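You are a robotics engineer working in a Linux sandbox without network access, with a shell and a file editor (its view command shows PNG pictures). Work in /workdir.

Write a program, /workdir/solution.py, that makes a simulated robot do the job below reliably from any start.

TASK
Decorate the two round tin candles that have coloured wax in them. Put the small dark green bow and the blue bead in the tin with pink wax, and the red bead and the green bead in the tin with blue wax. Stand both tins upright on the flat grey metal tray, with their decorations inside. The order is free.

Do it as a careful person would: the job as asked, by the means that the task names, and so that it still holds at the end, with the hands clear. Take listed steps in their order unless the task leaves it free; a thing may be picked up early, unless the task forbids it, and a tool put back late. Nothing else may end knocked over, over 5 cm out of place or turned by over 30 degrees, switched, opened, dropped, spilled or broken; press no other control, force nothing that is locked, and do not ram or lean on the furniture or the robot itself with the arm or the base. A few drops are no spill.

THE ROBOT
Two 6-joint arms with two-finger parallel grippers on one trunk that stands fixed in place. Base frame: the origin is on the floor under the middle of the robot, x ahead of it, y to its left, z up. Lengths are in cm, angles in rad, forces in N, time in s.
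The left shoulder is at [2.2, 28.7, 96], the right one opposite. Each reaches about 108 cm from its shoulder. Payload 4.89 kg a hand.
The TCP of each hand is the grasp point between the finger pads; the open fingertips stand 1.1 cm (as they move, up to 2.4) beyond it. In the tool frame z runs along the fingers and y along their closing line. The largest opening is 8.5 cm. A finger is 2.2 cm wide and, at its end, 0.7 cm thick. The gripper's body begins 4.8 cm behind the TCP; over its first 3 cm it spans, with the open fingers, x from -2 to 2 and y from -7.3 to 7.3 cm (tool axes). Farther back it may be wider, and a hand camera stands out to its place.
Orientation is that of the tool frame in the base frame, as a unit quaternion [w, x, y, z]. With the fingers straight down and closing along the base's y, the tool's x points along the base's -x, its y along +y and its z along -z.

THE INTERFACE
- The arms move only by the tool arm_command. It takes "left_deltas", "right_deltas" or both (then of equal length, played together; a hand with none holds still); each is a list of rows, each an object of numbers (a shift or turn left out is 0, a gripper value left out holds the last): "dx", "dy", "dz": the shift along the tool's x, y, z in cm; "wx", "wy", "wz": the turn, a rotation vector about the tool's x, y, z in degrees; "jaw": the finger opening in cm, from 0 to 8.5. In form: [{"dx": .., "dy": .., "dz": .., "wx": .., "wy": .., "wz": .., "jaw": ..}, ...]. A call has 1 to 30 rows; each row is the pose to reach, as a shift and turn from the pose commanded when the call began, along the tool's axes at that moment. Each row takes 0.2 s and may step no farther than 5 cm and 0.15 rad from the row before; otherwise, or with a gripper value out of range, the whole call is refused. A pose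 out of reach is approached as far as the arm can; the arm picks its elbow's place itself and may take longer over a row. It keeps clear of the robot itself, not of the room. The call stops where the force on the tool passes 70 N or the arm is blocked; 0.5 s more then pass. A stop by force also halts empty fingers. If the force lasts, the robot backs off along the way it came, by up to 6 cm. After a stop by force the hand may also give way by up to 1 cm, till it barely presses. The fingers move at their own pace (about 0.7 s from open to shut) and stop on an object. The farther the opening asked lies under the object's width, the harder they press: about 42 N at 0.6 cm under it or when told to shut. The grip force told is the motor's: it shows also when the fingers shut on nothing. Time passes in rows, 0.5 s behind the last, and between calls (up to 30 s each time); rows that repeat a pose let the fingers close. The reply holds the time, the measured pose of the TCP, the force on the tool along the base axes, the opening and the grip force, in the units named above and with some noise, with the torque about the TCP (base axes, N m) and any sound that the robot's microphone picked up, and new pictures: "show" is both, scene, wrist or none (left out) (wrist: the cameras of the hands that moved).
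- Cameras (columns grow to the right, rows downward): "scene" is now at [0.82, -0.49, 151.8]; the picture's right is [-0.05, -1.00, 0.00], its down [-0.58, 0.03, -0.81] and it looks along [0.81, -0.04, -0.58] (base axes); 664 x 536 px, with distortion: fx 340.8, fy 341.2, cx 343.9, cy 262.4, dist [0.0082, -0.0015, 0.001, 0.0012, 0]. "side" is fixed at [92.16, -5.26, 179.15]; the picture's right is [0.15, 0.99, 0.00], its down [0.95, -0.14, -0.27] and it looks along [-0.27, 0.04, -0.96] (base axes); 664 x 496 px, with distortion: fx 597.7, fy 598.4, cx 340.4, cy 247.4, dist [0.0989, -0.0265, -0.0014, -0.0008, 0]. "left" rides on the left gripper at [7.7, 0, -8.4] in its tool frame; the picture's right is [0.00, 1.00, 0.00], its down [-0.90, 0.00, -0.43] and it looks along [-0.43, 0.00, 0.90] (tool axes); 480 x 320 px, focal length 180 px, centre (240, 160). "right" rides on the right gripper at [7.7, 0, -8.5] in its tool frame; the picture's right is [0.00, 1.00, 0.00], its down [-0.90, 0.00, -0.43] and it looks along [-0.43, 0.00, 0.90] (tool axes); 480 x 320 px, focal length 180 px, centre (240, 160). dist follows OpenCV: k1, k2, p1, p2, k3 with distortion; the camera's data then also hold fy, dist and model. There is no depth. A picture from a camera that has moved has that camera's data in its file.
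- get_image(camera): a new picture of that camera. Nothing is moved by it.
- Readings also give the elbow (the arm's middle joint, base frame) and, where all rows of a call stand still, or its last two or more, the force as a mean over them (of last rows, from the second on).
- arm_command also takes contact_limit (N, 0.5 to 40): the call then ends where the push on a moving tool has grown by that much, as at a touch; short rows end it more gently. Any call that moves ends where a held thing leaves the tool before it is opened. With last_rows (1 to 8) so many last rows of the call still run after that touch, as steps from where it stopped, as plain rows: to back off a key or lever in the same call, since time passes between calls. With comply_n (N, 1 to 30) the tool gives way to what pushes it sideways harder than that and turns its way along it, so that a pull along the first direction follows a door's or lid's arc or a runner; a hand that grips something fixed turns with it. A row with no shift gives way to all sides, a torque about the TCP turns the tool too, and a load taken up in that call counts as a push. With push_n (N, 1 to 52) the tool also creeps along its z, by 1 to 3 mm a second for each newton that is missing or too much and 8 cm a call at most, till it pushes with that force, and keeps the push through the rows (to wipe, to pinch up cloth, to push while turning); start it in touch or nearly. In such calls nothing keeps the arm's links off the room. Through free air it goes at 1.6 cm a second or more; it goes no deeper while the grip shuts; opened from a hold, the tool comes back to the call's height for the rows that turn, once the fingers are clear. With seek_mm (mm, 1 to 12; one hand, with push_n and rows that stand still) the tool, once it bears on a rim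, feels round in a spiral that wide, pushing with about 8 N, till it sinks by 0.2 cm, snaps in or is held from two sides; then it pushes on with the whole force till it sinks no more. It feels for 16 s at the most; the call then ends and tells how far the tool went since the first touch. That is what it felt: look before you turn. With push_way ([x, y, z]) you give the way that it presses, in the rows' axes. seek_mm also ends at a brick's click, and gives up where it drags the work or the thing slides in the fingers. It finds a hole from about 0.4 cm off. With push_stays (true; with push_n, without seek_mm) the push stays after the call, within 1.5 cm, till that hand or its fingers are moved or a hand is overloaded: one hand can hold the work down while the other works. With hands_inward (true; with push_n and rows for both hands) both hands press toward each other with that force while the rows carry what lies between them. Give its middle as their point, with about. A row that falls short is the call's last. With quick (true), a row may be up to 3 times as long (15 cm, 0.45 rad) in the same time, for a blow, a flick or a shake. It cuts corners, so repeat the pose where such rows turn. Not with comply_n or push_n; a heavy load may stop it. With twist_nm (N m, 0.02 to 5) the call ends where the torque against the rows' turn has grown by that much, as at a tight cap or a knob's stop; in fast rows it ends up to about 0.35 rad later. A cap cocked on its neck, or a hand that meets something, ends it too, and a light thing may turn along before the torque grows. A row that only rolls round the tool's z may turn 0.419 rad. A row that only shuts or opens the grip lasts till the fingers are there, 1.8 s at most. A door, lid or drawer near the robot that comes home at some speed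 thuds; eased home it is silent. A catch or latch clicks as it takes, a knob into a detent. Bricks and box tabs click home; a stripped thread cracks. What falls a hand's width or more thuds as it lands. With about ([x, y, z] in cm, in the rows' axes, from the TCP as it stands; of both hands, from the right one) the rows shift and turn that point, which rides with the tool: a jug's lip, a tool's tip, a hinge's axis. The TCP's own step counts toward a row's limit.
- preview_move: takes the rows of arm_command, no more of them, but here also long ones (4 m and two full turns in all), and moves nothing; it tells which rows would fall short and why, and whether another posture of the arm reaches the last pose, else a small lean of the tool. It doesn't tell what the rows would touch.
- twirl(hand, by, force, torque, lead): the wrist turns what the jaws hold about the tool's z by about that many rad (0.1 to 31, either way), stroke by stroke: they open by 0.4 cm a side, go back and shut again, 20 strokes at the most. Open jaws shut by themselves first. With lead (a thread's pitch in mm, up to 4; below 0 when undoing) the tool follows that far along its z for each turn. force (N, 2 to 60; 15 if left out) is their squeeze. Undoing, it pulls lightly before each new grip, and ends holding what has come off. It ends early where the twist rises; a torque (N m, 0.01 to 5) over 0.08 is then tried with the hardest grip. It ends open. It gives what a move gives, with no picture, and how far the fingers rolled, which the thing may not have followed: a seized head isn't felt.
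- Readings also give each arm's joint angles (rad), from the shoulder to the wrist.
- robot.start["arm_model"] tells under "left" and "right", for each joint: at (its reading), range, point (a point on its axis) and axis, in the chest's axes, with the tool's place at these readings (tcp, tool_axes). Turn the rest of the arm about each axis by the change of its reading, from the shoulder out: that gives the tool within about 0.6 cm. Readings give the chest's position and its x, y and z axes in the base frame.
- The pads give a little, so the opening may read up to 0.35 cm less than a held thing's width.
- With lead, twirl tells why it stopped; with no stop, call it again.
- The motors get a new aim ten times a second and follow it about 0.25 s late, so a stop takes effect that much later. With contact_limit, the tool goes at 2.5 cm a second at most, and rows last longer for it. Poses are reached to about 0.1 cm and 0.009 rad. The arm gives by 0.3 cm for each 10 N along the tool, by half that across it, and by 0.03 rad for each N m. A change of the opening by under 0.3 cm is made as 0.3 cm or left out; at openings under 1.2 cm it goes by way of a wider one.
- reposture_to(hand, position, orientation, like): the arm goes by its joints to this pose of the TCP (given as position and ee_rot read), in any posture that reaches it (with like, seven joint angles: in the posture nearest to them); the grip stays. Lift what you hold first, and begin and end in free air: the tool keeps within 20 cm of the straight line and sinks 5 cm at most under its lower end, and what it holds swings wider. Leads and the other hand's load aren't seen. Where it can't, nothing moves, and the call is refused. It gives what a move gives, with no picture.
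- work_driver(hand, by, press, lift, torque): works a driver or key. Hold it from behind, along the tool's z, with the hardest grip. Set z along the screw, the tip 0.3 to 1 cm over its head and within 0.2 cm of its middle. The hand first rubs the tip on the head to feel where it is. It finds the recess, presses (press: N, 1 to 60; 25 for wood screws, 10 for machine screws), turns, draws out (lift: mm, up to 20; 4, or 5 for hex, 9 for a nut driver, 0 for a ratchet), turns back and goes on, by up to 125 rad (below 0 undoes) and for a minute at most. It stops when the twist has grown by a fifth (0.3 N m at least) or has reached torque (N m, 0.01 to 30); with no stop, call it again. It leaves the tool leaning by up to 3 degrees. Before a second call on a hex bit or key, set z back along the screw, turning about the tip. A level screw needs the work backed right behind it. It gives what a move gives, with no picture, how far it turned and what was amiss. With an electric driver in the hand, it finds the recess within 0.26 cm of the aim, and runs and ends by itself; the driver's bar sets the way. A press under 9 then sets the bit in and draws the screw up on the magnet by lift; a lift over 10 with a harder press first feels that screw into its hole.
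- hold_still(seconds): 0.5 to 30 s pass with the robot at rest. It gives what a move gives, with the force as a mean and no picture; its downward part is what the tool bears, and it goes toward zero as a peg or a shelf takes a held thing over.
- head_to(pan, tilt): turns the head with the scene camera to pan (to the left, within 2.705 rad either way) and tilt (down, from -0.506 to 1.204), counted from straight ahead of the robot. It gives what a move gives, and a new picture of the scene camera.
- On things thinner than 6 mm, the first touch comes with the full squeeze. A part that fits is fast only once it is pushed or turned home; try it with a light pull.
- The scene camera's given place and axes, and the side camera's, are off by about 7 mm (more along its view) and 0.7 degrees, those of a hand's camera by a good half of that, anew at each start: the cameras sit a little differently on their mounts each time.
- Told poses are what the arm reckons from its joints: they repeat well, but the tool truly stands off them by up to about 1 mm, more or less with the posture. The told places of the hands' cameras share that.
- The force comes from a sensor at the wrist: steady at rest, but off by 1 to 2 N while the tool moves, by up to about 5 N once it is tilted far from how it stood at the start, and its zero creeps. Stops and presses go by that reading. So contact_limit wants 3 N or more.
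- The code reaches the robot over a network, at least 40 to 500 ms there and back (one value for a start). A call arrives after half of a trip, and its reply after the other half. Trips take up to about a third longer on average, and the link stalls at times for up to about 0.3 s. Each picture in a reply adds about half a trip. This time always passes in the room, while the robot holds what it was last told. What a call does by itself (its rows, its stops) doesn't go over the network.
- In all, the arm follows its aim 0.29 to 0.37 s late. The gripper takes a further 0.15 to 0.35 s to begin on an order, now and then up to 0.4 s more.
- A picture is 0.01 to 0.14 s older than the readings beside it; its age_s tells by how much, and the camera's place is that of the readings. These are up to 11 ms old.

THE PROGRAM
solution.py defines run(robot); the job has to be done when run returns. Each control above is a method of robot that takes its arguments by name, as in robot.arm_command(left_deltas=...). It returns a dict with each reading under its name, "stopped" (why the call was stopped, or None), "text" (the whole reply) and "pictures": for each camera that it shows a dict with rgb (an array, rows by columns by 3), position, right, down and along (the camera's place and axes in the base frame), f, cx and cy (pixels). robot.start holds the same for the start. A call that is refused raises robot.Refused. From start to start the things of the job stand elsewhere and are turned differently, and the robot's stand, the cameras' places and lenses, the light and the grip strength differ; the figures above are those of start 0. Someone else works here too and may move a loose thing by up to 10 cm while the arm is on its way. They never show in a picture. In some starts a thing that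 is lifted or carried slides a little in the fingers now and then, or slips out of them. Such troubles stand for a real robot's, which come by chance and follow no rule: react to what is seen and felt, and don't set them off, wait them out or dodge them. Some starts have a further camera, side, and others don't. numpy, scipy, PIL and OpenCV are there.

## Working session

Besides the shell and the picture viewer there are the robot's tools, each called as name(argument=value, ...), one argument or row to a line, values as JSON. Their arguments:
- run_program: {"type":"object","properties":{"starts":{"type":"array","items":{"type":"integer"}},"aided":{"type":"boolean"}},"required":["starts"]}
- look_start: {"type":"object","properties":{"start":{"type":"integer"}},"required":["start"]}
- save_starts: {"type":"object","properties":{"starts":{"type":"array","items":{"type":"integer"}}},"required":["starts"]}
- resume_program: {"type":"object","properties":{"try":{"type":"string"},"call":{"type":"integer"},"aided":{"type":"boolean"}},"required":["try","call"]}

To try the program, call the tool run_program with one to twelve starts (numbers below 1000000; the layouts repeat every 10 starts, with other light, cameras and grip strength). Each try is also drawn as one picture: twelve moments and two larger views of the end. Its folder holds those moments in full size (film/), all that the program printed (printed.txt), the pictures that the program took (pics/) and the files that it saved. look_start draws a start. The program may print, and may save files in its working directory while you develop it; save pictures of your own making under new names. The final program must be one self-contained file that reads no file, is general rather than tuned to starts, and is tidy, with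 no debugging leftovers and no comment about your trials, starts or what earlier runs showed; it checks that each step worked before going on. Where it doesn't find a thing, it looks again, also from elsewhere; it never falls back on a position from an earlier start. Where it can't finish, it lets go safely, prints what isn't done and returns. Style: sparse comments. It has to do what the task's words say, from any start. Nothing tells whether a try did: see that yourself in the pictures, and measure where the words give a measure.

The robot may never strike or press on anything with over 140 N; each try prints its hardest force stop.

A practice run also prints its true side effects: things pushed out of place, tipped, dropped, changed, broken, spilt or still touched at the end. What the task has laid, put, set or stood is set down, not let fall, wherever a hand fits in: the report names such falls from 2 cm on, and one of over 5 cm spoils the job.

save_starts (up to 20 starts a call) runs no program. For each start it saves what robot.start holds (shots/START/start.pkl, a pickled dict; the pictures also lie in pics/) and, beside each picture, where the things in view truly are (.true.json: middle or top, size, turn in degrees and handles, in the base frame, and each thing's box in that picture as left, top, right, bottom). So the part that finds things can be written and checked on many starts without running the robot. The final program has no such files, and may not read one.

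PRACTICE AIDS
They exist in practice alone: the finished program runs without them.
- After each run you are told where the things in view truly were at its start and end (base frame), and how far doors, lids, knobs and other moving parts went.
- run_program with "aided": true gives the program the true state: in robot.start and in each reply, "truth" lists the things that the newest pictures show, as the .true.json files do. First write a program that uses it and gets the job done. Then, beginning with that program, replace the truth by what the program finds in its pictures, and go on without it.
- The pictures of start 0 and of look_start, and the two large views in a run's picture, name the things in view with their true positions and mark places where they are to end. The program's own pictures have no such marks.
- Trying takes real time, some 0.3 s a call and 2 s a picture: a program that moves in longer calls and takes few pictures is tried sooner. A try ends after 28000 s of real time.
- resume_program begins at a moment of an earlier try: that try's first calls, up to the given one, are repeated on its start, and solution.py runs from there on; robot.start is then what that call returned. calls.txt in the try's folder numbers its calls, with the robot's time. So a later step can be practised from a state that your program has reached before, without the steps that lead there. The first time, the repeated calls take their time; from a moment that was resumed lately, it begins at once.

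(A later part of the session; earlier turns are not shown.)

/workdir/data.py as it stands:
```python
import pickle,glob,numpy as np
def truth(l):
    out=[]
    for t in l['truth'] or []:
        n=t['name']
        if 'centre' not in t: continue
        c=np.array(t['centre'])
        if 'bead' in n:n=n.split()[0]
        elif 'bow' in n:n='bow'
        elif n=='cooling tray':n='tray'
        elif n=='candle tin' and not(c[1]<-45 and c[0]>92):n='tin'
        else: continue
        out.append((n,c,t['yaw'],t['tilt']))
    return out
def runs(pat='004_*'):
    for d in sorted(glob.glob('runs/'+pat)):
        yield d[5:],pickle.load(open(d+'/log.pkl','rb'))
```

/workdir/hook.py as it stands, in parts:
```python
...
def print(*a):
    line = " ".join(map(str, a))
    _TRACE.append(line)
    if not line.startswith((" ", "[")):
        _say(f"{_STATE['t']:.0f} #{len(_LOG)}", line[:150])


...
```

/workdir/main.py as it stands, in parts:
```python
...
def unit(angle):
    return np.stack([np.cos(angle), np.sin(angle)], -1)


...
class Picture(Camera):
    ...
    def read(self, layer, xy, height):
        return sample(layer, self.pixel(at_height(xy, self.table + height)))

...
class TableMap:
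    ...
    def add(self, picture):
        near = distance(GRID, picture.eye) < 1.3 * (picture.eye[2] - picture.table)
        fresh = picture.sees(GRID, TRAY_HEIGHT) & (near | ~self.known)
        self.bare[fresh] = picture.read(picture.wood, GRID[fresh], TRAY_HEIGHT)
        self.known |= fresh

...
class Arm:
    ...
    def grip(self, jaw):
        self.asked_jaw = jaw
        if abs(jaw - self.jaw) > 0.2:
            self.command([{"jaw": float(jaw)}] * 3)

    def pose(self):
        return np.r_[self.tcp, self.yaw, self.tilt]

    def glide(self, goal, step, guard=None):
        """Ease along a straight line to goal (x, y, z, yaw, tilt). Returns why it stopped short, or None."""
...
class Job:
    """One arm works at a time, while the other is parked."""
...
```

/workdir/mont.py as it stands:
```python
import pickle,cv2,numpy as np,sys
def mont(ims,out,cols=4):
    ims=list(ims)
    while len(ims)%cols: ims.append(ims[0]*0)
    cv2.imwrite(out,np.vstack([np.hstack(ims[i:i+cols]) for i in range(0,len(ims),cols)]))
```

```bash
cd /workdir && sed -n 700,1000p main.py; echo ------; cat hook.py; echo ------; cat t1.py; echo -----; cat show.py
```

```text
    def set_down(self, xy, tolerance=np.inf):
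        """Lower the load till it bears, and let go unless it bears more than tolerance too high."""
        arm, name = self.arm, self.arm.load
        height = self.floor_at(xy) + (TIN_GRIP_HEIGHT if name in TINS else 0.1)
        rest = self.over(xy, height, arm.yaw, arm.tilt, arm.jaw)
        if not arm.lower(rest, overshoot=1.0) or arm.tcp[2] > rest[2] + tolerance:
            raise Setback(f"the {name} did not come to rest where it should")
        arm.rise(0.05)
        self.sightings[name] = [Sighting(xy, 0.0, 1.0)]
        self.let_go(1.6 if name in TINS else 0.8)

    def free_hand(self):
        """Get the hand empty and clear of the things, whatever has happened."""
        arm = self.arm
        if arm.load and arm.holds():
            self.lift()
            spot = self.free_spot(arm.reaches(GRID, max(arm.tilt, 0)), arm.tcp)
            self.carry(spot, arm.tilt)
            self.set_down(spot)
        elif arm.load:
            self.sightings[arm.load] = [Sighting(arm.tcp[:2], 0.0, 0.01)]
            arm.load = None
        if arm.tcp[2] < self.table + LOOK_HEIGHT - 0.5:
            arm.rise(self.table + LOOK_HEIGHT - arm.tcp[2])

    def lower_into(self, tin, sibling):
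        arm = self.arm
        for _ in range(4):
            xy = self.best(tin).xy
            beyond = xy + 3 * unit(arm.heading(xy))
            self.carry(beyond, arm.least_tilt(beyond), target=tin)
            picture = self.picture()
            found = self.recognise(tin, xy, picture)
            if not self.sightings[tin] or arm.least_tilt(self.best(tin).xy) > 1.5 * EASY_TILT:
                break
            if not found or distance(found.xy, xy) > 1.5:
                continue
            yaw, tilt, floor = arm.heading(found.xy), arm.least_tilt(found.xy), self.floor_at(found.xy)
            # The fingers thicken upward and would wedge in the tin: the wider they stand, the less deep they go.
            height, play = (np.interp(arm.jaw, [1.4, 2.0], values) for values in ([1.95, 2.45], [0.35, 0.2]))
            taken = picture.find_in_wax(sibling, found.xy, floor) if sibling in self.done else None
            side = 1 if taken is not None and (taken - found.xy) @ unit(yaw) < 0 else -1
            aim = found.xy + side * play * unit(yaw)
            arm.travel(self.over(aim, CARRY_HEIGHT, yaw, tilt, arm.jaw, depth=2.0))
            inside = self.over(aim, floor + height, yaw, tilt, arm.jaw, depth=2.0)
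            arm.glide(inside, step=0.3, guard=3)
            if arm.tcp[2] < inside[2] + 0.3:
                return self.let_go(0.5)
            self.lift()
        raise Setback(f"the {tin} could not be found under the hand")

    # The steps of the job

    def prepare(self):
        for arm in self.arms:
            arm.park()
        for arm in self.arms:
            self.use(arm)
            shots = self.tour(STATIONS)
            arm.mount_error = find_mount_error(shots)
            if arm is self.arms[0]:
                self.digest(shots)
                self.feel_table()
            self.digest(shots)

    def bring_to_middle(self, tin):
        """Stand a tin where both arms reach it."""
        source = self.whereabouts(tin)
        shared = np.all([arm.reaches(GRID, EASY_TILT / 2) for arm in self.arms], 0) & (GRID[..., 0] > 68)
        self.use(self.arm_for(source))
        self.done.discard(tin)
        self.pick(tin, EASY_TILT / 2)
        spot = self.free_spot(shared, (76, 0))
        self.carry(spot, self.arm.tilt)
        self.set_down(spot, tolerance=1.0)
        self.look_at(tin, spot)

    def check_tin(self, tin):
        """Look at a tin and note whether it stands on the tray. Returns which of its decorations show in it."""
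        xy, seen, found = self.whereabouts(tin), set(), None
        if self.arm.least_tilt(xy) > EASY_TILT:
            self.use(self.arm_for(xy))
        expected = self.handled & set(DECORATIONS[tin])
        for picture in self.close_views(xy):
            found = self.recognise(tin, xy, picture) or found
            if found:
                seen |= {name for name in expected if picture.find_in_wax(name, found.xy, self.floor_at(xy)) is not None}
                if seen == expected:
                    break
        self.done.discard(tin)
        if not found:
            raise Setback(f"the {tin} is not where it was expected")
        if lies_on(self.tray, found.xy, TIN_RADIUS + 0.3):
            self.done.add(tin)
        return seen

    def decorate(self, name):
        tin = next(tin for tin in TINS if name in DECORATIONS[tin])
        source, goal = self.whereabouts(name), self.whereabouts(tin)
        arm = self.arm_for(source, goal)
        if arm is None or arm.least_tilt(goal) > EASY_TILT:
            return self.bring_to_middle(tin)
        self.use(arm)
        self.pick(name)
        self.lower_into(tin, next(other for other in DECORATIONS[tin] if other != name))
        self.done.add(name)
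        if name not in self.check_tin(tin):
            self.check_sunk(name)

    def check_sunk(self, name):
        """A decoration that does not show in its tin is under the wax, unless it is seen lying about."""
        self.done.discard(name)
        self.digest(self.tour(STATIONS))
        while self.sightings[name]:
            xy = self.best(name).xy
            self.use(self.arm_for(xy))
            if any(self.recognise(name, xy, picture) for picture in self.close_views(xy)):
                raise Setback(f"the {name} lies outside its tin")
            self.sightings[name] = [s for s in self.sightings[name] if distance(s.xy, xy) > 3]
        self.done.add(name)

    def stand_on_tray(self, tin):
        source = self.whereabouts(tin)
        spot = self.tray_spot(tin, source)
        arm = self.arm_for(source, spot)
        if arm is None:
            return self.bring_to_middle(tin)
        self.use(arm)
        self.pick(tin, arm.least_tilt(spot))
        self.carry(spot, arm.tilt)
        if self.map.tray_has_moved(self.picture(), self.tray):
            self.free_hand()
            self.digest(self.tour(STATIONS))
            raise Setback("the tray has moved")
        self.set_down(spot, tolerance=1.0)
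        self.check_tin(tin)

    def inspect(self):
        """Go by fresh pictures as to what is done."""
        self.use(self.arm_for(self.find_tray().xy))
        self.digest(self.tour(STATIONS))
        self.find_tray()
        for tin in TINS:
            seen = self.check_tin(tin)
            self.done |= seen
            for name in set(DECORATIONS[tin]) & self.done - seen:
                self.check_sunk(name)

    def persist(self, step, is_done):
        for _ in range(MAX_TRIES):
            if is_done():
                return
            try:
                self.free_hand()
                step()
            except self.errors as setback:
                print(f"Trying again: {setback}")
            except Missing as missing:
                return print(f"Going on: {missing}")

    def work(self):
        self.prepare()
        for _ in range(3):
            for name in (*itertools.chain(*DECORATIONS.values()), *TINS):
                step = self.stand_on_tray if name in TINS else self.decorate
                self.persist(lambda: step(name), lambda: name in self.done)
            try:
                self.free_hand()
                self.inspect()
                if self.done == set(WIDTH):
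                    return
            except (*self.errors, Missing) as setback:
                print(f"Checking the work: {setback}")

    def finish(self):
        self.persist(lambda: None, lambda: not self.arm.load and self.arm.tcp[2] > self.table + LOOK_HEIGHT - 0.5)
        self.withdraw()
        self.arm.park()
        for tin, decorations in DECORATIONS.items():
            for name in decorations:
                if name not in self.done:
                    print(f"Not done: the {name} is not in the {tin}.")
            if tin not in self.done:
                print(f"Not done: the {tin} is not on the tray.")
        if self.done == set(WIDTH):
            print("Done: both tins stand on the tray with their decorations inside.")


def run(robot):
    job = Job(robot)
    try:
        job.work()
    except job.errors as error:
        print(f"Giving up: {error}")
    job.finish()
------


import pickle as _pickle
_LOG = []
_TRACE = []
_say = print


def print(*a):
    line = " ".join(map(str, a))
    _TRACE.append(line)
    if not line.startswith((" ", "[")):
        _say(f"{_STATE['t']:.0f} #{len(_LOG)}", line[:150])


_plain_run = run


def _trace(cls, name, show=lambda r: ""):
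    plain = getattr(cls, name)
    def wrapped(self, *a, **k):
        args = " ".join(str(np.round(x, 2)) if isinstance(x, (np.ndarray, float)) else x if isinstance(x, str) else "" for x in a)
        _STATE["tag"] = name + " " + args
        print(f"[{_STATE['t']:.0f} #{len(_LOG)}] {self.arm.side} {name} {args}")
        return plain(self, *a, **k)
    setattr(cls, name, wrapped)


_STATE = dict(t=0, tag="")
for _n in ("tour", "pick", "lower_into", "set_down", "bring_to_middle", "check_tin", "check_sunk", "inspect", "search", "stand_on_tray", "decorate"):
    _trace(Job, _n)


class _Robot:
    def __init__(self, robot):
        self.r, self.start, self.Refused = robot, robot.start, robot.Refused

    def arm_command(self, **k):
        r = self.r.arm_command(**k)
        _STATE["t"] = r["t"]
        side = "left" if "left_deltas" in k else "right"
        rows = k[side + "_deltas"]
        if r["stopped"] or "jaw" in rows[0] and rows[0]["jaw"] < 8 or r.get("sound"):
            print("     ", r["t"], r[side + "_position"], "jaw", rows[0].get("jaw"), r[side + "_width"], "F", r[side + "_ft_force"], (r["stopped"] or "")[:70], r.get("sound") or "")
        return r

    def get_image(self, camera):
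        r = self.r.get_image(camera=camera)
        _STATE["truth"] = r.get("truth")
        return r


_shoot = Arm.shoot


def _logged(self):
    shot = _shoot(self)
    _LOG.append(dict(shot=shot, hand=self.side, tag="survey" if _STATE["tag"].startswith("tour") and self.tcp[2] > 90 else _STATE["tag"], truth=_STATE["truth"], t=_STATE["t"]))
    return shot


Arm.shoot = _logged


def run(robot):
    try:
        _plain_run(_Robot(robot))
    finally:
        _pickle.dump(_LOG, open("log.pkl", "wb"))
        open("trace.txt", "w").write("\n".join(_TRACE))
------


def run(robot):
    st = dict(robot.start)
    st.setdefault("arm_model", {"left": {"point": [[6, 42, 0]]}, "right": {"point": [[6, -42, 0]]}})
    st.setdefault("chest position", [0, 0, 96])
    for k in ("position", "ee_rot", "width"):
        st.setdefault("right_" + k, st["left_" + k])
    class R:
        start, Refused, arm_command, get_image = st, robot.Refused, robot.arm_command, robot.get_image
    j = Job(R); a = j.arm; j.table = 75.0
    def state():
        T = robot.get_image(camera="left")["truth"]
        tin = [t for t in T if t["name"] == "candle tin" and abs(t["centre"][1]) < 10][0]
        return 0, 0, 0, np.array(tin["centre"])
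    a.rise(2.5)
    spot = np.array([80., 12.])
    a.move(j.over(spot, 3.6, a.heading(spot), 0, a.jaw)); a.move(j.over(spot, .3, a.heading(spot), 0, a.jaw), step=.6); a.grip(3); a.rise(3.5)
    for jaw, height, tilt in ((1.9, 2.0, .22), (2.5, 2.0, .22), (1.9, 2.0, 0), (2.5, 2.0, 0), (1.9, 1.8, 0), (1.9, 2.2, 0), (1.9, 2.4, 0),(1.9, 1.6, 0)):
        a.grip(jaw)
        if tilt == 0 and state()[3][0] > 84:
            tin = state()[3][:2]; h = a.heading(tin); a.grip(1.5)
            a.move(j.over(tin, 3.6, h, .22, a.jaw, 2.0)); a.move(j.over(tin, 1.7, h, .22, a.jaw, 2.0), step=.5)
            a.move(j.over(np.array([80., 0]), 1.7, h, .22, a.jaw, 2.0), step=.6); a.rise(2); a.grip(jaw)
        for ang in (180, 0, 90, 270):
            tin = state()[3][:2]; h = a.heading(tin)
            a.move(j.over(tin, 3.6, h, tilt, a.jaw, 2.0)); a.move(j.over(tin, height, h, tilt, a.jaw, 2.0), step=.5)
            t0 = state()[3]
            g = j.over(tin + 1.8 * unit(h + np.radians(ang)), height, h, tilt, a.jaw, 2.0)
            a.move(g, step=.25); a.move(g)
            t1 = state()[3]
            print(*(["\njaw", a.jaw, "h", height, "tilt", tilt] if ang == 180 else []), ang, ":", (1.8 - (t1 - t0)[:2] @ unit(h + np.radians(ang))).round(2), end="  ")
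            a.move(j.over(t1[:2], height, h, tilt, a.jaw, 2.0), step=.5); a.rise(2)
-----
import sys,pickle,cv2,numpy as np
from mont import mont
from data import truth
L=pickle.load(open(f'runs/{sys.argv[1]}/log.pkl','rb'))
idx=eval('list(np.r_['+sys.argv[2]+'])');crop=len(sys.argv)>3
ims=[]
for i in idx:
    l=L[i];im=np.ascontiguousarray(l['shot']['rgb'][...,::-1])
    if crop: im=cv2.resize(im[70:230,120:360],(480,320),interpolation=cv2.INTER_CUBIC)
    cv2.putText(im,f"{i} t{l['t']:.0f} {l['tag'][:30]}",(4,16),0,.55,(0,0,255),2);ims.append(im)
    print(i,l['tag'],l['shot']['tcp'],[(t[0],t[1].tolist(),t[3]) for t in truth(l)])
mont(ims,'v/a.png',min(4,len(ims)) if len(ims)!=6 else 3)
```

```bash
cd /workdir && sed -n 28,56p runs/012_start107/calls.txt | cut -c1-220; echo; head -40 runs/012_start107/trace.txt; ls runs; cat data.py; python3 - <<'E'
import json,glob
print(open('shots/0/pics/'+sorted(__import__('os').listdir('shots/0/pics'))[0]).read()[:200] if False else '')
f=glob.glob('shots/0/**/*left*.true.json',recursive=True)
for t in json.load(open(f[0])):
    print(t)
E
```

```text
28 68.0 s arm_command
29 68.1 s get_image
30 70.4 s arm_command
31 73.0 s arm_command
32 73.2 s get_image
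33 74.2 s arm_command
34 76.6 s arm_command
35 79.4 s arm_command
36 80.3 s arm_command
37 81.2 s arm_command
38 83.2 s arm_command
39 84.9 s arm_command
40 88.4 s arm_command
41 92.0 s arm_command
42 92.2 s get_image
43 94.3 s arm_command
44 96.9 s arm_command
45 98.4 s arm_command
46 100.1 s arm_command
47 102.2 s arm_command
48 103.2 s arm_command
49 103.3 s get_image
50 105.8 s arm_command
51 105.9 s get_image
52 107.8 s arm_command
53 110.9 s arm_command
54 111.0 s get_image
55 113.0 s arm_command
56 113.2 s get_image

[6 #0] left tour 
      21.3 [66.04, 11.05, 93.44] jaw 3.2 3.17 F [-0.3, -0.8, -0.1]  
      30.1 [71.0, 1.04, 77.3] jaw None 3.17 F [-0.5, -0.4, 0.5] stopped in row 30 (left hand): the force on the tool changed by as muc 
[42 #4] right tour 
[52 #8] right decorate bow
[59 #8] left pick bow
      70.4 [68.76, 27.34, 82.63] jaw 3.5999999999999996 3.61 F [-0.2, -0.5, 0.2]  
      79.4 [68.78, 27.28, 77.3] jaw None 3.61 F [-0.2, -0.4, 0.3] stopped in row 11 (left hand): the force on the tool changed by as muc 
      83.2 [68.8, 27.36, 77.52] jaw 0.0 1.23 F [-0.2, -1.1, -0.5]  
[85 #10] left lower_into pink tin blue bead
      98.4 [83.87, -1.39, 79.31] jaw 1.73 1.72 F [-0.3, -0.3, -0.3]  
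[100 #11] left check_tin pink tin
[106 #13] left check_sunk bow
[106 #13] left tour 
Trying again: the bow lies outside its tin
[127 #18] left decorate bow
[127 #18] left pick bow
      130.1 [75.01, 1.32, 82.61] jaw 3.5999999999999996 3.63 F [-0.7, -0.6, -0.5]  
      139.1 [75.13, 1.28, 77.27] jaw None 3.63 F [-0.6, -0.9, 0.4] stopped in row 11 (left hand): the force on the tool changed by as muc 
      143.1 [75.1, 1.25, 77.51] jaw 0.0 1.23 F [0.1, -0.3, -0.6]  
[145 #20] left lower_into pink tin blue bead
      156.6 [83.81, -1.38, 79.38] jaw 1.73 1.72 F [-0.3, -1.0, -0.4]  
[158 #21] left check_tin pink tin
[161 #22] left decorate blue bead
[168 #22] right pick blue bead
      178.7 [80.6, -15.2, 82.58] jaw 3.0300000000000002 3.04 F [0.0, -0.9, -0.3]  
      186.3 [80.57, -15.33, 77.34] jaw None 3.04 F [0.0, -0.1, 0.6] stopped in row 10 (right hand): the force on the tool changed by as mu 
      190.1 [80.47, -15.33, 77.47] jaw 0.0 1.36 F [0.5, -0.4, 0.0]  
[192 #24] right lower_into pink tin bow
      203.5 [84.49, -1.37, 79.33] jaw 1.86 1.85 F [0.3, -0.1, 0.1]  
[205 #25] right check_tin pink tin
[209 #26] right decorate red bead
[209 #26] right pick red bead
      216.8 [75.67, -19.83, 82.63] jaw 3.0300000000000002 2.99 F [0.4, 0.1, -0.5]  
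      224.3 [75.56, -19.93, 77.37] jaw None 2.99 F [-0.2, -0.2, 0.9] stopped in row 10 (right hand): the force on the tool changed by as mu 
      228.1 [75.56, -19.92, 77.59] jaw 0.0 1.36 F [0.8, 0.1, 0.2]  
[230 #28] right lower_into blue tin green bead
      241.7 [87.23, -26.7, 79.32] jaw 1.86 1.87 F [0.6, 0.2, -0.1]  
[244 #29] right check_tin blue tin
[246 #30] right decorate green bead
002_start0
003_start0
003_start1
004_start12
004_start16
004_start17
004_start19
004_start2
004_start3
004_start4
004_start5
004_start6
004_start7
004_start8
004_start9
005_start0
005_start6
006_start0
007_start0
008_start0
009_start0
010_start0
011_start0
012_start101
012_start102
012_start103
012_start104
012_start105
012_start107
012_start108
012_start109
import pickle,glob,numpy as np
def truth(l):
    out=[]
    for t in l['truth'] or []:
        n=t['name']
        if 'centre' not in t: continue
        c=np.array(t['centre'])
        if 'bead' in n:n=n.split()[0]
        elif 'bow' in n:n='bow'
        elif n=='cooling tray':n='tray'
        elif n=='candle tin' and not(c[1]<-45 and c[0]>92):n='tin'
        else: continue
        out.append((n,c,t['yaw'],t['tilt']))
    return out
def runs(pat='004_*'):
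    for d in sorted(glob.glob('runs/'+pat)):
        yield d[5:],pickle.load(open(d+'/log.pkl','rb'))

time_s
things
```

```bash
cd /workdir && python3 - <<'E'
import json,glob
f=glob.glob('shots/0/**/*.true.json',recursive=True)
seen=set()
for g in f:
  for t in json.load(open(g))['things']:
    if any(k in t['name'] for k in ('bow','bead','tin','wick','wax','tray')) and str(t.get('centre')) not in seen:
        seen.add(str(t.get('centre')));print(t)
E
python3 show.py 012_start107 8:13,20,21 c
```

```text
{'name': 'green resin bow', 'centre': [66.3, -9.6, 75.2], 'size': [2.0, 1.2, 0.5], 'yaw': 121.0, 'tilt': 0, 'foot_top_z': [75.0, 75.5], 'box': [288, 260, 298, 270]}
{'name': 'candle tin', 'centre': [90.2, 1.7, 76.3], 'size': [5.8, 5.6, 2.6], 'yaw': 45.0, 'tilt': 0, 'foot_top_z': [75.0, 77.6], 'box': [361, 374, 398, 412]}
{'name': 'blue glass bead', 'centre': [73.8, -14.9, 75.7], 'size': [1.4, 1.3, 1.3], 'yaw': 53.0, 'tilt': 0, 'foot_top_z': [75.0, 76.3], 'box': [264, 308, 272, 316]}
{'name': 'cooling tray', 'centre': [73.5, 31.2, 75.6], 'size': [13.0, 22.0, 1.2], 'yaw': -63.0, 'tilt': 0, 'foot_top_z': [75.0, 76.2], 'box': [462, 204, 598, 343]}
{'name': 'red glass bead', 'centre': [71.2, 5.5, 75.7], 'size': [1.4, 1.3, 1.3], 'yaw': 115.0, 'tilt': 0, 'foot_top_z': [75.0, 76.3], 'box': [378, 275, 386, 283]}
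{'name': 'candle tin', 'centre': [82.3, -33.3, 76.3], 'size': [5.8, 5.6, 2.6], 'yaw': 172.0, 'tilt': 0, 'foot_top_z': [75.0, 77.6], 'box': [142, 359, 180, 397]}
{'name': 'green glass bead', 'centre': [85.4, -22.4, 75.6], 'size': [1.2, 1.1, 1.1], 'yaw': -16.0, 'tilt': 0, 'foot_top_z': [75.0, 76.1], 'box': [228, 383, 235, 390]}
{'name': 'cream glass bead', 'centre': [78.0, -25.0, 75.5], 'size': [1.1, 1.0, 1.0], 'yaw': -90.0, 'tilt': 0, 'foot_top_z': [75.0, 76.0], 'box': [209, 342, 216, 348]}
8 pick bow [68.76 27.34 82.61] [('bow', [68.8, 27.2, 75.2], 0), ('tin', [84.2, -1.5, 76.3], 0), ('blue', [80.6, -15.3, 75.7], 0), ('tray', [83.0, 15.0, 75.6], 0), ('red', [75.7, -19.9, 75.7], 0), ('tin', [87.5, -26.7, 76.3], 0), ('green', [78.2, -28.1, 75.6], 0)]
9 pick bow [68.79 27.36 80.99] [('bow', [68.8, 27.2, 75.2], 0), ('tin', [84.2, -1.5, 76.3], 0), ('blue', [80.6, -15.3, 75.7], 0), ('tray', [83.0, 15.0, 75.6], 0), ('red', [75.7, -19.9, 75.7], 0), ('tin', [87.5, -26.7, 76.3], 0), ('green', [78.2, -28.1, 75.6], 0)]
10 lower_into pink tin blue bead [86.99 -2.36 81.1 ] [('bow', [87.2, -2.4, 78.8], 7), ('tin', [84.2, -1.5, 76.3], 0), ('blue', [80.6, -15.3, 75.7], 0), ('tray', [83.0, 15.0, 75.6], 0), ('red', [75.7, -19.9, 75.7], 0), ('tin', [87.5, -26.7, 76.3], 0), ('green', [78.2, -28.1, 75.6], 0), ('cream', [78.0, -25.0, 75.5], 0)]
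11 check_tin pink tin [84.19 -1.5  82.57] [('bow', [75.1, 1.3, 75.2], 0), ('tin', [84.2, -1.5, 76.3], 0), ('blue', [80.6, -15.3, 75.7], 0), ('tray', [83.0, 15.0, 75.6], 0), ('red', [75.7, -19.9, 75.7], 0), ('tin', [87.5, -26.7, 76.3], 0), ('green', [78.2, -28.1, 75.6], 0), ('cream', [78.0, -25.0, 75.5], 0)]
12 check_tin pink tin [87.68 -0.99 82.64] [('bow', [75.1, 1.3, 75.2], 0), ('tin', [84.2, -1.5, 76.3], 0), ('blue', [80.6, -15.3, 75.7], 0), ('tray', [83.0, 15.0, 75.6], 0), ('red', [75.7, -19.9, 75.7], 0), ('tin', [87.5, -26.7, 76.3], 0), ('green', [78.2, -28.1, 75.6], 0), ('cream', [78.0, -25.0, 75.5], 0)]
20 lower_into pink tin blue bead [87.01 -2.52 81.09] [('bow', [87.3, -2.6, 78.9], 7), ('tin', [84.2, -1.5, 76.3], 0), ('blue', [80.6, -15.3, 75.7], 0), ('tray', [83.0, 15.0, 75.6], 0), ('red', [75.7, -19.9, 75.7], 0), ('tin', [87.5, -26.7, 76.3], 0), ('green', [78.2, -28.1, 75.6], 0), ('cream', [78.0, -25.0, 75.5], 0)]
21 check_tin pink tin [84.13 -1.5  82.59] [('bow', [83.9, -0.8, 76.0], 90), ('tin', [84.2, -1.5, 76.3], 0), ('blue', [80.6, -15.3, 75.7], 0), ('tray', [83.0, 15.0, 75.6], 0), ('red', [75.7, -19.9, 75.7], 0), ('tin', [87.5, -26.7, 76.3], 0), ('green', [78.2, -28.1, 75.6], 0), ('cream', [78.0, -25.0, 75.5], 0)]
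```

View /workdir/v/a.png

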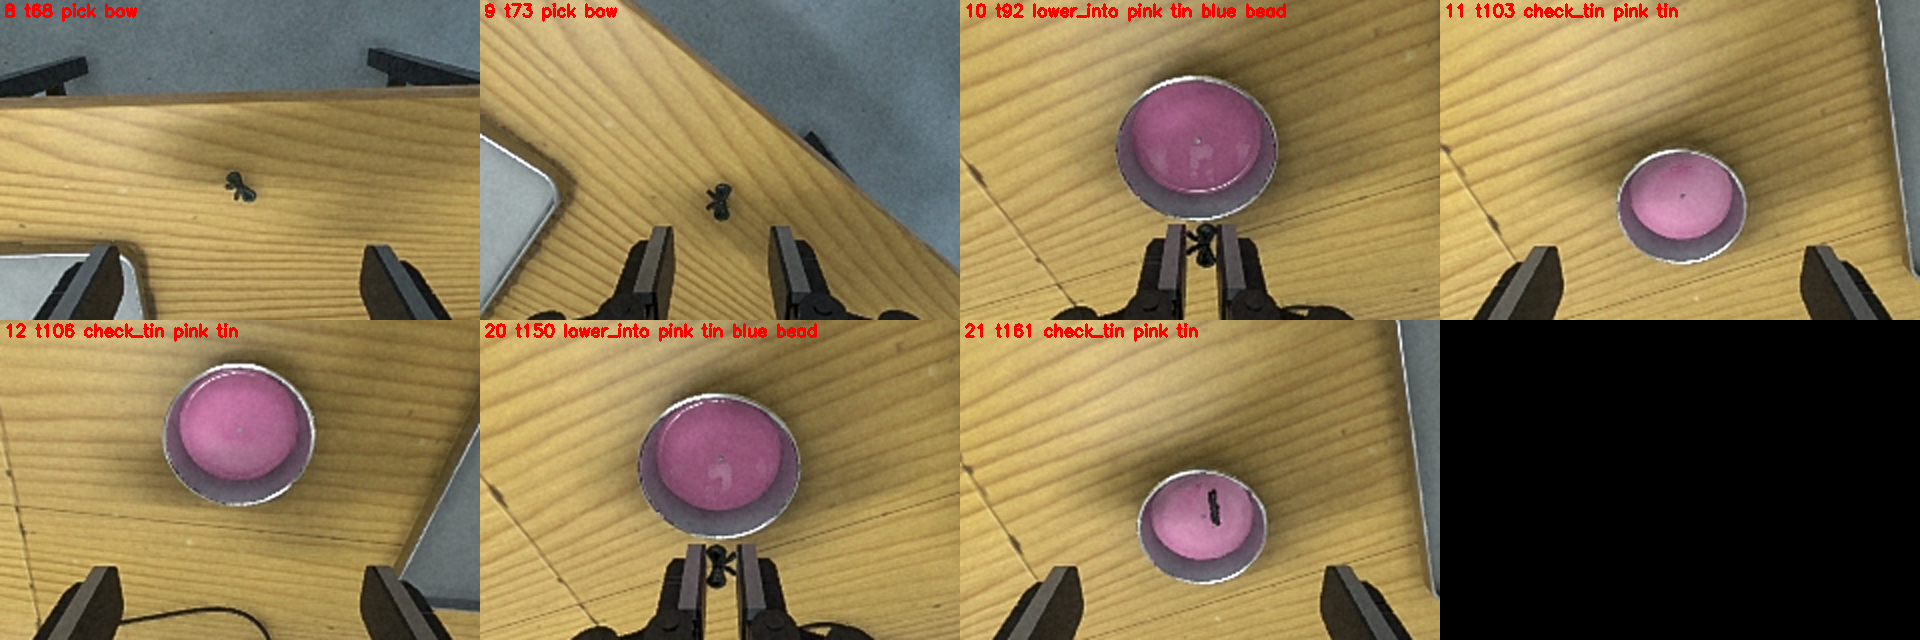

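```bash
cd /workdir && cat > t2.py <<'E'


def run(robot):
    import os
    st = dict(robot.start)
    st.setdefault("arm_model", {"left": {"point": [[6, 42, 0]]}, "right": {"point": [[6, -42, 0]]}})
    st.setdefault("chest position", [0, 0, 96])
    for k in ("position", "ee_rot", "width"):
        st.setdefault("right_" + k, st["left_" + k])
    class R:
        start, Refused, arm_command, get_image = st, robot.Refused, robot.arm_command, robot.get_image
    j = Job(R); a = j.arm; j.table = 75.0
    def bow():
        T = robot.get_image(camera="left")["truth"]
        return [(t["centre"], t["yaw"], t["tilt"]) for t in T if "bow" in t["name"]]
    print(os.getcwd(), a.pose().round(2), bow())
    r = robot.arm_command(left_deltas=[{"jaw": 1.73, "dz": -0.001}])
    print(r["t"], r["left_width"], r["left_ft_force"], r.get("sound"))
    for i in range(4):
        print(bow())
E
cat main.py t2.py > solution.py; ls runs/011_start0 runs/011_start0/film
```

```text
runs/011_start0:
calls.txt
film
film.png
pics
printed.txt
solution.py

runs/011_start0/film:
00_95s.png
01_114s.png
02_128s.png
03_156s.png
04_185s.png
05_208s.png
06_245s.png
07_272s.png
08_321s.png
09_375s.png
10_416s.png
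11_466s.png
```

resume_program(
  try="012_start107",
  call=44,
  aided=true,
)

```text
start 107: the program ran to its end; ended at 100 s after 6 calls; force stops 0; side effects: none; picture: runs/013_start107/film.png
truly, at the start (base frame, cm): green resin bow middle [68.8, 27.2, 75.2], turned 35.0 degrees; candle tin middle [84.2, -1.5, 76.3], turned -25.0 degrees; blue glass bead middle [80.6, -15.3, 75.7], turned -108.0 degrees; cooling tray middle [83.0, 15.0, 75.6], turned -90.0 degrees; red glass bead middle [75.7, -19.9, 75.7], turned -16.0 degrees; candle tin middle [87.5, -26.7, 76.3], turned 14.0 degrees; green glass bead middle [78.2, -28.1, 75.6], turned 57.0 degrees; cream glass bead middle [78.0, -25.0, 75.5], turned -90.0 degrees
truly, at the end (base frame, cm): green resin bow middle [77.4, -1.3, 75.2], turned -129.0 degrees; candle tin middle [84.2, -1.5, 76.3], turned -25.0 degrees; blue glass bead middle [80.6, -15.3, 75.7], turned -108.0 degrees; cooling tray middle [83.0, 15.0, 75.6], turned -90.0 degrees; red glass bead middle [75.7, -19.9, 75.7], turned -16.0 degrees; candle tin middle [87.5, -26.7, 76.3], turned 14.0 degrees; green glass bead middle [78.2, -28.1, 75.6], turned 57.0 degrees; glue gun plug middle [101.3, 3.3, 75.7], turned -70.0 degrees; cream glass bead middle [78.0, -25.0, 75.5], turned -90.0 degrees; glue gun cord middle [107.6, -7.7, 76.3]; red socket button middle [109.0, -3.9, 78.1], slid to -0.0 (shut 0.0, open 0.3); orange socket button middle [109.4, 1.7, 78.1], slid to -0.0 (shut 0.0, open 0.3); green socket button middle [108.5, -9.6, 78.1], slid to -0.0 (shut 0.0, open 0.3); power strip middle [110.4, -9.2, 76.5], turned -95.0 degrees; yellow socket button middle [108.1, -15.1, 78.1], slid to -0.0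 (shut 0.0, open 0.3); kitchen scale tare button middle [93.9, 27.5, 76.9], slid to -0.0 (shut 0.0, open 0.2)
truly, parts that move: kitchen scale tare button slides from 0 (shut) to 2 (open) mm: -0 at the start, -0 to -0 on the way, -0 at the end; orange socket button slides from 0 (shut) to 3 (open) mm: -0 at the start, -0 to -0 on the way, -0 at the end; red socket button slides from 0 (shut) to 3 (open) mm: -0 at the start, -0 to -0 on the way, -0 at the end; green socket button slides from 0 (shut) to 3 (open) mm: -0 at the start, -0 to -0 on the way, -0 at the end; yellow socket button slides from 0 (shut) to 3 (open) mm: -0 at the start, -0 to -0 on the way, -0 at the end; hot plate dial turns from 0 (shut) to 243 (open) degrees: 0 at the start, 0 to 0 on the way, 0 at the end; blue socket button slides from 0 (shut) to 3 (open) mm: -0 at the start, -0 to -0 on the way, -0 at the end
/workdir/runs/013_start107 [83.87 -1.38 79.31 -0.36 -0.  ] [([83.8, -1.3, 77.1], -21.0, 0)]
98.8 1.72 [-0.1, -0.3, -0.1] None
[([77.4, -1.3, 75.2], -129.0, 0)]
[([77.4, -1.3, 75.2], -129.0, 0)]
[([77.4, -1.3, 75.2], -129.0, 0)]
[([77.4, -1.3, 75.2], -129.0, 0)]
```

```bash
cd /workdir && ls runs/013_start107/film runs/013_start107/pics; cat runs/013_start107/calls.txt | tail -8
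```

```text
runs/013_start107/film:
00_0s.png
01_6s.png
02_21s.png
03_30s.png
04_45s.png
05_52s.png
06_64s.png
07_70s.png
08_83s.png
09_88s.png
10_99s.png
11_100s.png

runs/013_start107/pics:
060_left.json
060_left.png
062_left.json
062_left.png
063_left.json
063_left.png
064_left.json
064_left.png
065_left.json
065_left.png
43 94.3 s arm_command
44 96.9 s arm_command
45 97.0 s get_image
46 98.8 s arm_command
47 98.9 s get_image
48 99.1 s get_image
49 99.3 s get_image
50 99.5 s get_image
```

View /workdir/runs/013_start107/film.png

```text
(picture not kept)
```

```bash
cd /workdir && cat > t2.py <<'E'


def run(robot):
    import os
    n = int(os.path.basename(os.getcwd())[:3])
    st = dict(robot.start)
    st.setdefault("arm_model", {"left": {"point": [[6, 42, 0]]}, "right": {"point": [[6, -42, 0]]}})
    st.setdefault("chest position", [0, 0, 96])
    for k in ("position", "ee_rot", "width"):
        st.setdefault("right_" + k, st["left_" + k])
    class R:
        start, Refused, arm_command, get_image = st, robot.Refused, robot.arm_command, robot.get_image
    j = Job(R); a = j.arm; j.table = 75.0
    def bow():
        T = robot.get_image(camera="left")["truth"]
        return [(t["centre"], t["yaw"], t["tilt"]) for t in T if "bow" in t["name"]]
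    def shift(x, y, z, **k):
        g = a.pose() + np.r_[x * unit(a.yaw) + y * unit(a.yaw + np.pi / 2), z, 0, 0]
        r = a.glide(g, **dict(dict(step=1.0), **k))
        return r
    op = 0.5
    if n == 14:
        shift(0, 0, 2); shift(-7, 0, 0); shift(0, 0, -2)
    if n == 15:
        shift(0, 0, 2); shift(-7, 0, 0); shift(0, 0, -3.2)
    if n == 16:
        shift(0, 0, 0.5); shift(0.35, 0.75, 0)
    if n == 17:
        print(shift(0, 0, -0.8, step=0.1, guard=3))
    print(n, a.pose().round(2), bow())
    a.grip(a.jaw + op)
    print(a.jaw, bow())
E
cat main.py t2.py > solution.py
```

```text
(no output)
```

resume_program(
  try="012_start107",
  call=44,
  aided=true,
)

```text
start 107: the program ran to its end; ended at 105 s after 6 calls; force stops 0; side effects: none; picture: runs/014_start107/film.png
truly, at the start (base frame, cm): green resin bow middle [68.8, 27.2, 75.2], turned 35.0 degrees; candle tin middle [84.2, -1.5, 76.3], turned -25.0 degrees; blue glass bead middle [80.6, -15.3, 75.7], turned -108.0 degrees; cooling tray middle [83.0, 15.0, 75.6], turned -90.0 degrees; red glass bead middle [75.7, -19.9, 75.7], turned -16.0 degrees; candle tin middle [87.5, -26.7, 76.3], turned 14.0 degrees; green glass bead middle [78.2, -28.1, 75.6], turned 57.0 degrees; cream glass bead middle [78.0, -25.0, 75.5], turned -90.0 degrees
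truly, at the end (base frame, cm): green resin bow middle [77.8, 1.5, 75.2], turned -26.0 degrees; candle tin middle [84.2, -1.5, 76.3], turned -25.0 degrees; blue glass bead middle [80.6, -15.3, 75.7], turned -108.0 degrees; cooling tray middle [83.0, 15.0, 75.6], turned -90.0 degrees; red glass bead middle [75.7, -19.9, 75.7], turned -16.0 degrees; candle tin middle [87.5, -26.7, 76.3], turned 14.0 degrees; green glass bead middle [78.2, -28.1, 75.6], turned 57.0 degrees; glue gun plug middle [101.3, 3.3, 75.7], turned -70.0 degrees; cream glass bead middle [78.0, -25.0, 75.5], turned -90.0 degrees; kitchen scale tare button middle [93.9, 27.5, 76.9], slid to -0.0 (shut 0.0, open 0.2); glue gun cord middle [107.6, -7.7, 76.3]; red socket button middle [109.0, -3.9, 78.1], slid to -0.0 (shut 0.0, open 0.3); orange socket button middle [109.4, 1.7, 78.1], slid to -0.0 (shut 0.0, open 0.3); green socket button middle [108.5, -9.6, 78.1], slid to -0.0 (shut 0.0, open 0.3); power strip middle [110.4, -9.2, 76.5], turned -95.0 degrees; yellow socket button middle [108.1, -15.1, 78.1], slid to -0.0 (shut 0.0, open 0.3)
truly, parts that move: red socket button slides from 0 (shut) to 3 (open) mm: -0 at the start, -0 to -0 on the way, -0 at the end; orange socket button slides from 0 (shut) to 3 (open) mm: -0 at the start, -0 to -0 on the way, -0 at the end; green socket button slides from 0 (shut) to 3 (open) mm: -0 at the start, -0 to -0 on the way, -0 at the end; yellow socket button slides from 0 (shut) to 3 (open) mm: -0 at the start, -0 to -0 on the way, -0 at the end; kitchen scale tare button slides from 0 (shut) to 2 (open) mm: -0 at the start, -0 to -0 on the way, -0 at the end; blue socket button slides from 0 (shut) to 3 (open) mm: -0 at the start, -0 to -0 on the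 way, -0 at the end
14 [77.31  1.1  79.29 -0.36 -0.  ] [([77.3, 1.1, 77.1], -21.0, 0)]
1.72 [([77.8, 1.5, 75.2], -26.0, 0)]
```

resume_program(
  try="012_start107",
  call=44,
  aided=true,
)

```text
start 107: the program ran to its end; ended at 105 s after 6 calls; force stops 0; side effects: none; picture: runs/015_start107/film.png
truly, at the start (base frame, cm): green resin bow middle [68.8, 27.2, 75.2], turned 35.0 degrees; candle tin middle [84.2, -1.5, 76.3], turned -25.0 degrees; blue glass bead middle [80.6, -15.3, 75.7], turned -108.0 degrees; cooling tray middle [83.0, 15.0, 75.6], turned -90.0 degrees; red glass bead middle [75.7, -19.9, 75.7], turned -16.0 degrees; candle tin middle [87.5, -26.7, 76.3], turned 14.0 degrees; green glass bead middle [78.2, -28.1, 75.6], turned 57.0 degrees; cream glass bead middle [78.0, -25.0, 75.5], turned -90.0 degrees
truly, at the end (base frame, cm): green resin bow middle [77.3, 1.2, 75.2], turned -22.0 degrees; candle tin middle [84.2, -1.5, 76.3], turned -25.0 degrees; blue glass bead middle [80.6, -15.3, 75.7], turned -108.0 degrees; cooling tray middle [83.0, 15.0, 75.6], turned -90.0 degrees; red glass bead middle [75.7, -19.9, 75.7], turned -16.0 degrees; candle tin middle [87.5, -26.7, 76.3], turned 14.0 degrees; green glass bead middle [78.2, -28.1, 75.6], turned 57.0 degrees; glue gun plug middle [101.3, 3.3, 75.7], turned -70.0 degrees; cream glass bead middle [78.0, -25.0, 75.5], turned -90.0 degrees; kitchen scale tare button middle [93.9, 27.5, 76.9], slid to -0.0 (shut 0.0, open 0.2); glue gun cord middle [107.6, -7.7, 76.3]; red socket button middle [109.0, -3.9, 78.1], slid to -0.0 (shut 0.0, open 0.3); orange socket button middle [109.4, 1.7, 78.1], slid to -0.0 (shut 0.0, open 0.3); green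 socket button middle [108.5, -9.6, 78.1], slid to -0.0 (shut 0.0, open 0.3); power strip middle [110.4, -9.2, 76.5], turned -95.0 degrees; yellow socket button middle [108.1, -15.1, 78.1], slid to -0.0 (shut 0.0, open 0.3)
truly, parts that move: red socket button slides from 0 (shut) to 3 (open) mm: -0 at the start, -0 to -0 on the way, -0 at the end; orange socket button slides from 0 (shut) to 3 (open) mm: -0 at the start, -0 to -0 on the way, -0 at the end; green socket button slides from 0 (shut) to 3 (open) mm: -0 at the start, -0 to -0 on the way, -0 at the end; yellow socket button slides from 0 (shut) to 3 (open) mm: -0 at the start, -0 to -0 on the way, -0 at the end; kitchen scale tare button slides from 0 (shut) to 2 (open) mm: -0 at the start, -0 to -0 on the way, -0 at the end; blue socket button slides from 0 (shut) to 3 (open) mm: -0 at the start, -0 to -0 on the way, -0 at the end
15 [77.26  1.12 78.08 -0.36 -0.  ] [([77.2, 1.1, 75.9], -21.0, 0)]
1.72 [([77.3, 1.2, 75.2], -22.0, 0)]
```

resume_program(
  try="012_start107",
  call=44,
  aided=true,
)

```text
start 107: the program ran to its end; ended at 101 s after 5 calls; force stops 0; side effects: none; picture: runs/016_start107/film.png
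truly, at the start (base frame, cm): green resin bow middle [68.8, 27.2, 75.2], turned 35.0 degrees; candle tin middle [84.2, -1.5, 76.3], turned -25.0 degrees; blue glass bead middle [80.6, -15.3, 75.7], turned -108.0 degrees; cooling tray middle [83.0, 15.0, 75.6], turned -90.0 degrees; red glass bead middle [75.7, -19.9, 75.7], turned -16.0 degrees; candle tin middle [87.5, -26.7, 76.3], turned 14.0 degrees; green glass bead middle [78.2, -28.1, 75.6], turned 57.0 degrees; cream glass bead middle [78.0, -25.0, 75.5], turned -90.0 degrees
truly, at the end (base frame, cm): candle tin middle [84.2, -1.4, 76.3], turned -25.0 degrees; blue glass bead middle [80.6, -15.3, 75.7], turned -108.0 degrees; cooling tray middle [83.0, 15.0, 75.6], turned -90.0 degrees; red glass bead middle [75.7, -19.9, 75.7], turned -16.0 degrees; candle tin middle [87.5, -26.7, 76.3], turned 14.0 degrees; green glass bead middle [78.2, -28.1, 75.6], turned 57.0 degrees; glue gun plug middle [101.3, 3.3, 75.7], turned -70.0 degrees; glue gun cord middle [107.6, -7.7, 76.3]; red socket button middle [109.0, -3.9, 78.1], slid to -0.0 (shut 0.0, open 0.3); orange socket button middle [109.4, 1.7, 78.1], slid to -0.0 (shut 0.0, open 0.3); cream glass bead middle [78.0, -25.0, 75.5], turned -90.0 degrees; green socket button middle [108.5, -9.6, 78.1], slid to -0.0 (shut 0.0, open 0.3); power strip middle [110.4, -9.2, 76.5], turned -95.0 degrees; yellow socket button middle [108.1, -15.1, 78.1], slid to -0.0 (shut 0.0, open 0.3); kitchen scale tare button middle [93.9, 27.5, 76.9], slid to -0.0 (shut 0.0, open 0.2); blue socket button middle [107.6, -20.8, 78.1], slid to -0.0 (shut 0.0, open 0.3)
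truly, parts that move: red socket button slides from 0 (shut) to 3 (open) mm: -0 at the start, -0 to -0 on the way, -0 at the end; orange socket button slides from 0 (shut) to 3 (open) mm: -0 at the start, -0 to -0 on the way, -0 at the end; green socket button slides from 0 (shut) to 3 (open) mm: -0 at the start, -0 to -0 on the way, -0 at the end; yellow socket button slides from 0 (shut) to 3 (open) mm: -0 at the start, -0 to -0 on the way, -0 at the end; kitchen scale tare button slides from 0 (shut) to 2 (open) mm: -0 at the start, -0 to -0 on the way, -0 at the end; blue socket button slides from 0 (shut) to 3 (open) mm: -0 at the start, -0 to -0 on the way, -0 at the end
16 [84.45 -0.76 79.79 -0.36  0.  ] [([84.4, -0.7, 77.5], -21.0, 0)]
1.72 []
```

resume_program(
  try="012_start107",
  call=44,
  aided=true,
)

```text
start 107: the program ran to its end; ended at 102 s after 4 calls; force stops 0; side effects: none; picture: runs/017_start107/film.png
truly, at the start (base frame, cm): green resin bow middle [68.8, 27.2, 75.2], turned 35.0 degrees; candle tin middle [84.2, -1.5, 76.3], turned -25.0 degrees; blue glass bead middle [80.6, -15.3, 75.7], turned -108.0 degrees; cooling tray middle [83.0, 15.0, 75.6], turned -90.0 degrees; red glass bead middle [75.7, -19.9, 75.7], turned -16.0 degrees; candle tin middle [87.5, -26.7, 76.3], turned 14.0 degrees; green glass bead middle [78.2, -28.1, 75.6], turned 57.0 degrees; cream glass bead middle [78.0, -25.0, 75.5], turned -90.0 degrees
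truly, at the end (base frame, cm): green resin bow middle [83.6, -1.2, 76.3], turned -20.0 degrees; candle tin middle [84.2, -1.5, 76.3], turned -25.0 degrees; blue glass bead middle [80.6, -15.3, 75.7], turned -108.0 degrees; cooling tray middle [83.0, 15.0, 75.6], turned -90.0 degrees; red glass bead middle [75.7, -19.9, 75.7], turned -16.0 degrees; candle tin middle [87.5, -26.7, 76.3], turned 14.0 degrees; green glass bead middle [78.2, -28.1, 75.6], turned 57.0 degrees; glue gun plug middle [101.3, 3.3, 75.7], turned -70.0 degrees; cream glass bead middle [78.0, -25.0, 75.5], turned -90.0 degrees; glue gun cord middle [107.6, -7.7, 76.3]; red socket button middle [109.0, -3.9, 78.1], slid to -0.0 (shut 0.0, open 0.3); orange socket button middle [109.4, 1.7, 78.1], slid to -0.0 (shut 0.0, open 0.3); green socket button middle [108.5, -9.6, 78.1], slid to -0.0 (shut 0.0, open 0.3); power strip middle [110.4, -9.2, 76.5], turned -95.0 degrees; yellow socket button middle [108.1, -15.1, 78.1], slid to -0.0 (shut 0.0, open 0.3); kitchen scale tare button middle [93.9, 27.5, 76.9], slid to -0.0 (shut 0.0, open 0.2)
truly, parts that move: red socket button slides from 0 (shut) to 3 (open) mm: -0 at the start, -0 to -0 on the way, -0 at the end; orange socket button slides from 0 (shut) to 3 (open) mm: -0 at the start, -0 to -0 on the way, -0 at the end; green socket button slides from 0 (shut) to 3 (open) mm: -0 at the start, -0 to -0 on the way, -0 at the end; yellow socket button slides from 0 (shut) to 3 (open) mm: -0 at the start, -0 to -0 on the way, -0 at the end; kitchen scale tare button slides from 0 (shut) to 2 (open) mm: -0 at the start, -0 to -0 on the way, -0 at the end
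stopped in row 9 (left hand): the force on the tool changed by as much as was asked; the commanded pose now lies on the row's line, as far along as the tool got
17 [83.88 -1.41 78.87 -0.36 -0.  ] [([83.8, -1.4, 76.6], -21.0, 0)]
1.72 [([83.6, -1.2, 76.3], -20.0, 43)]
```

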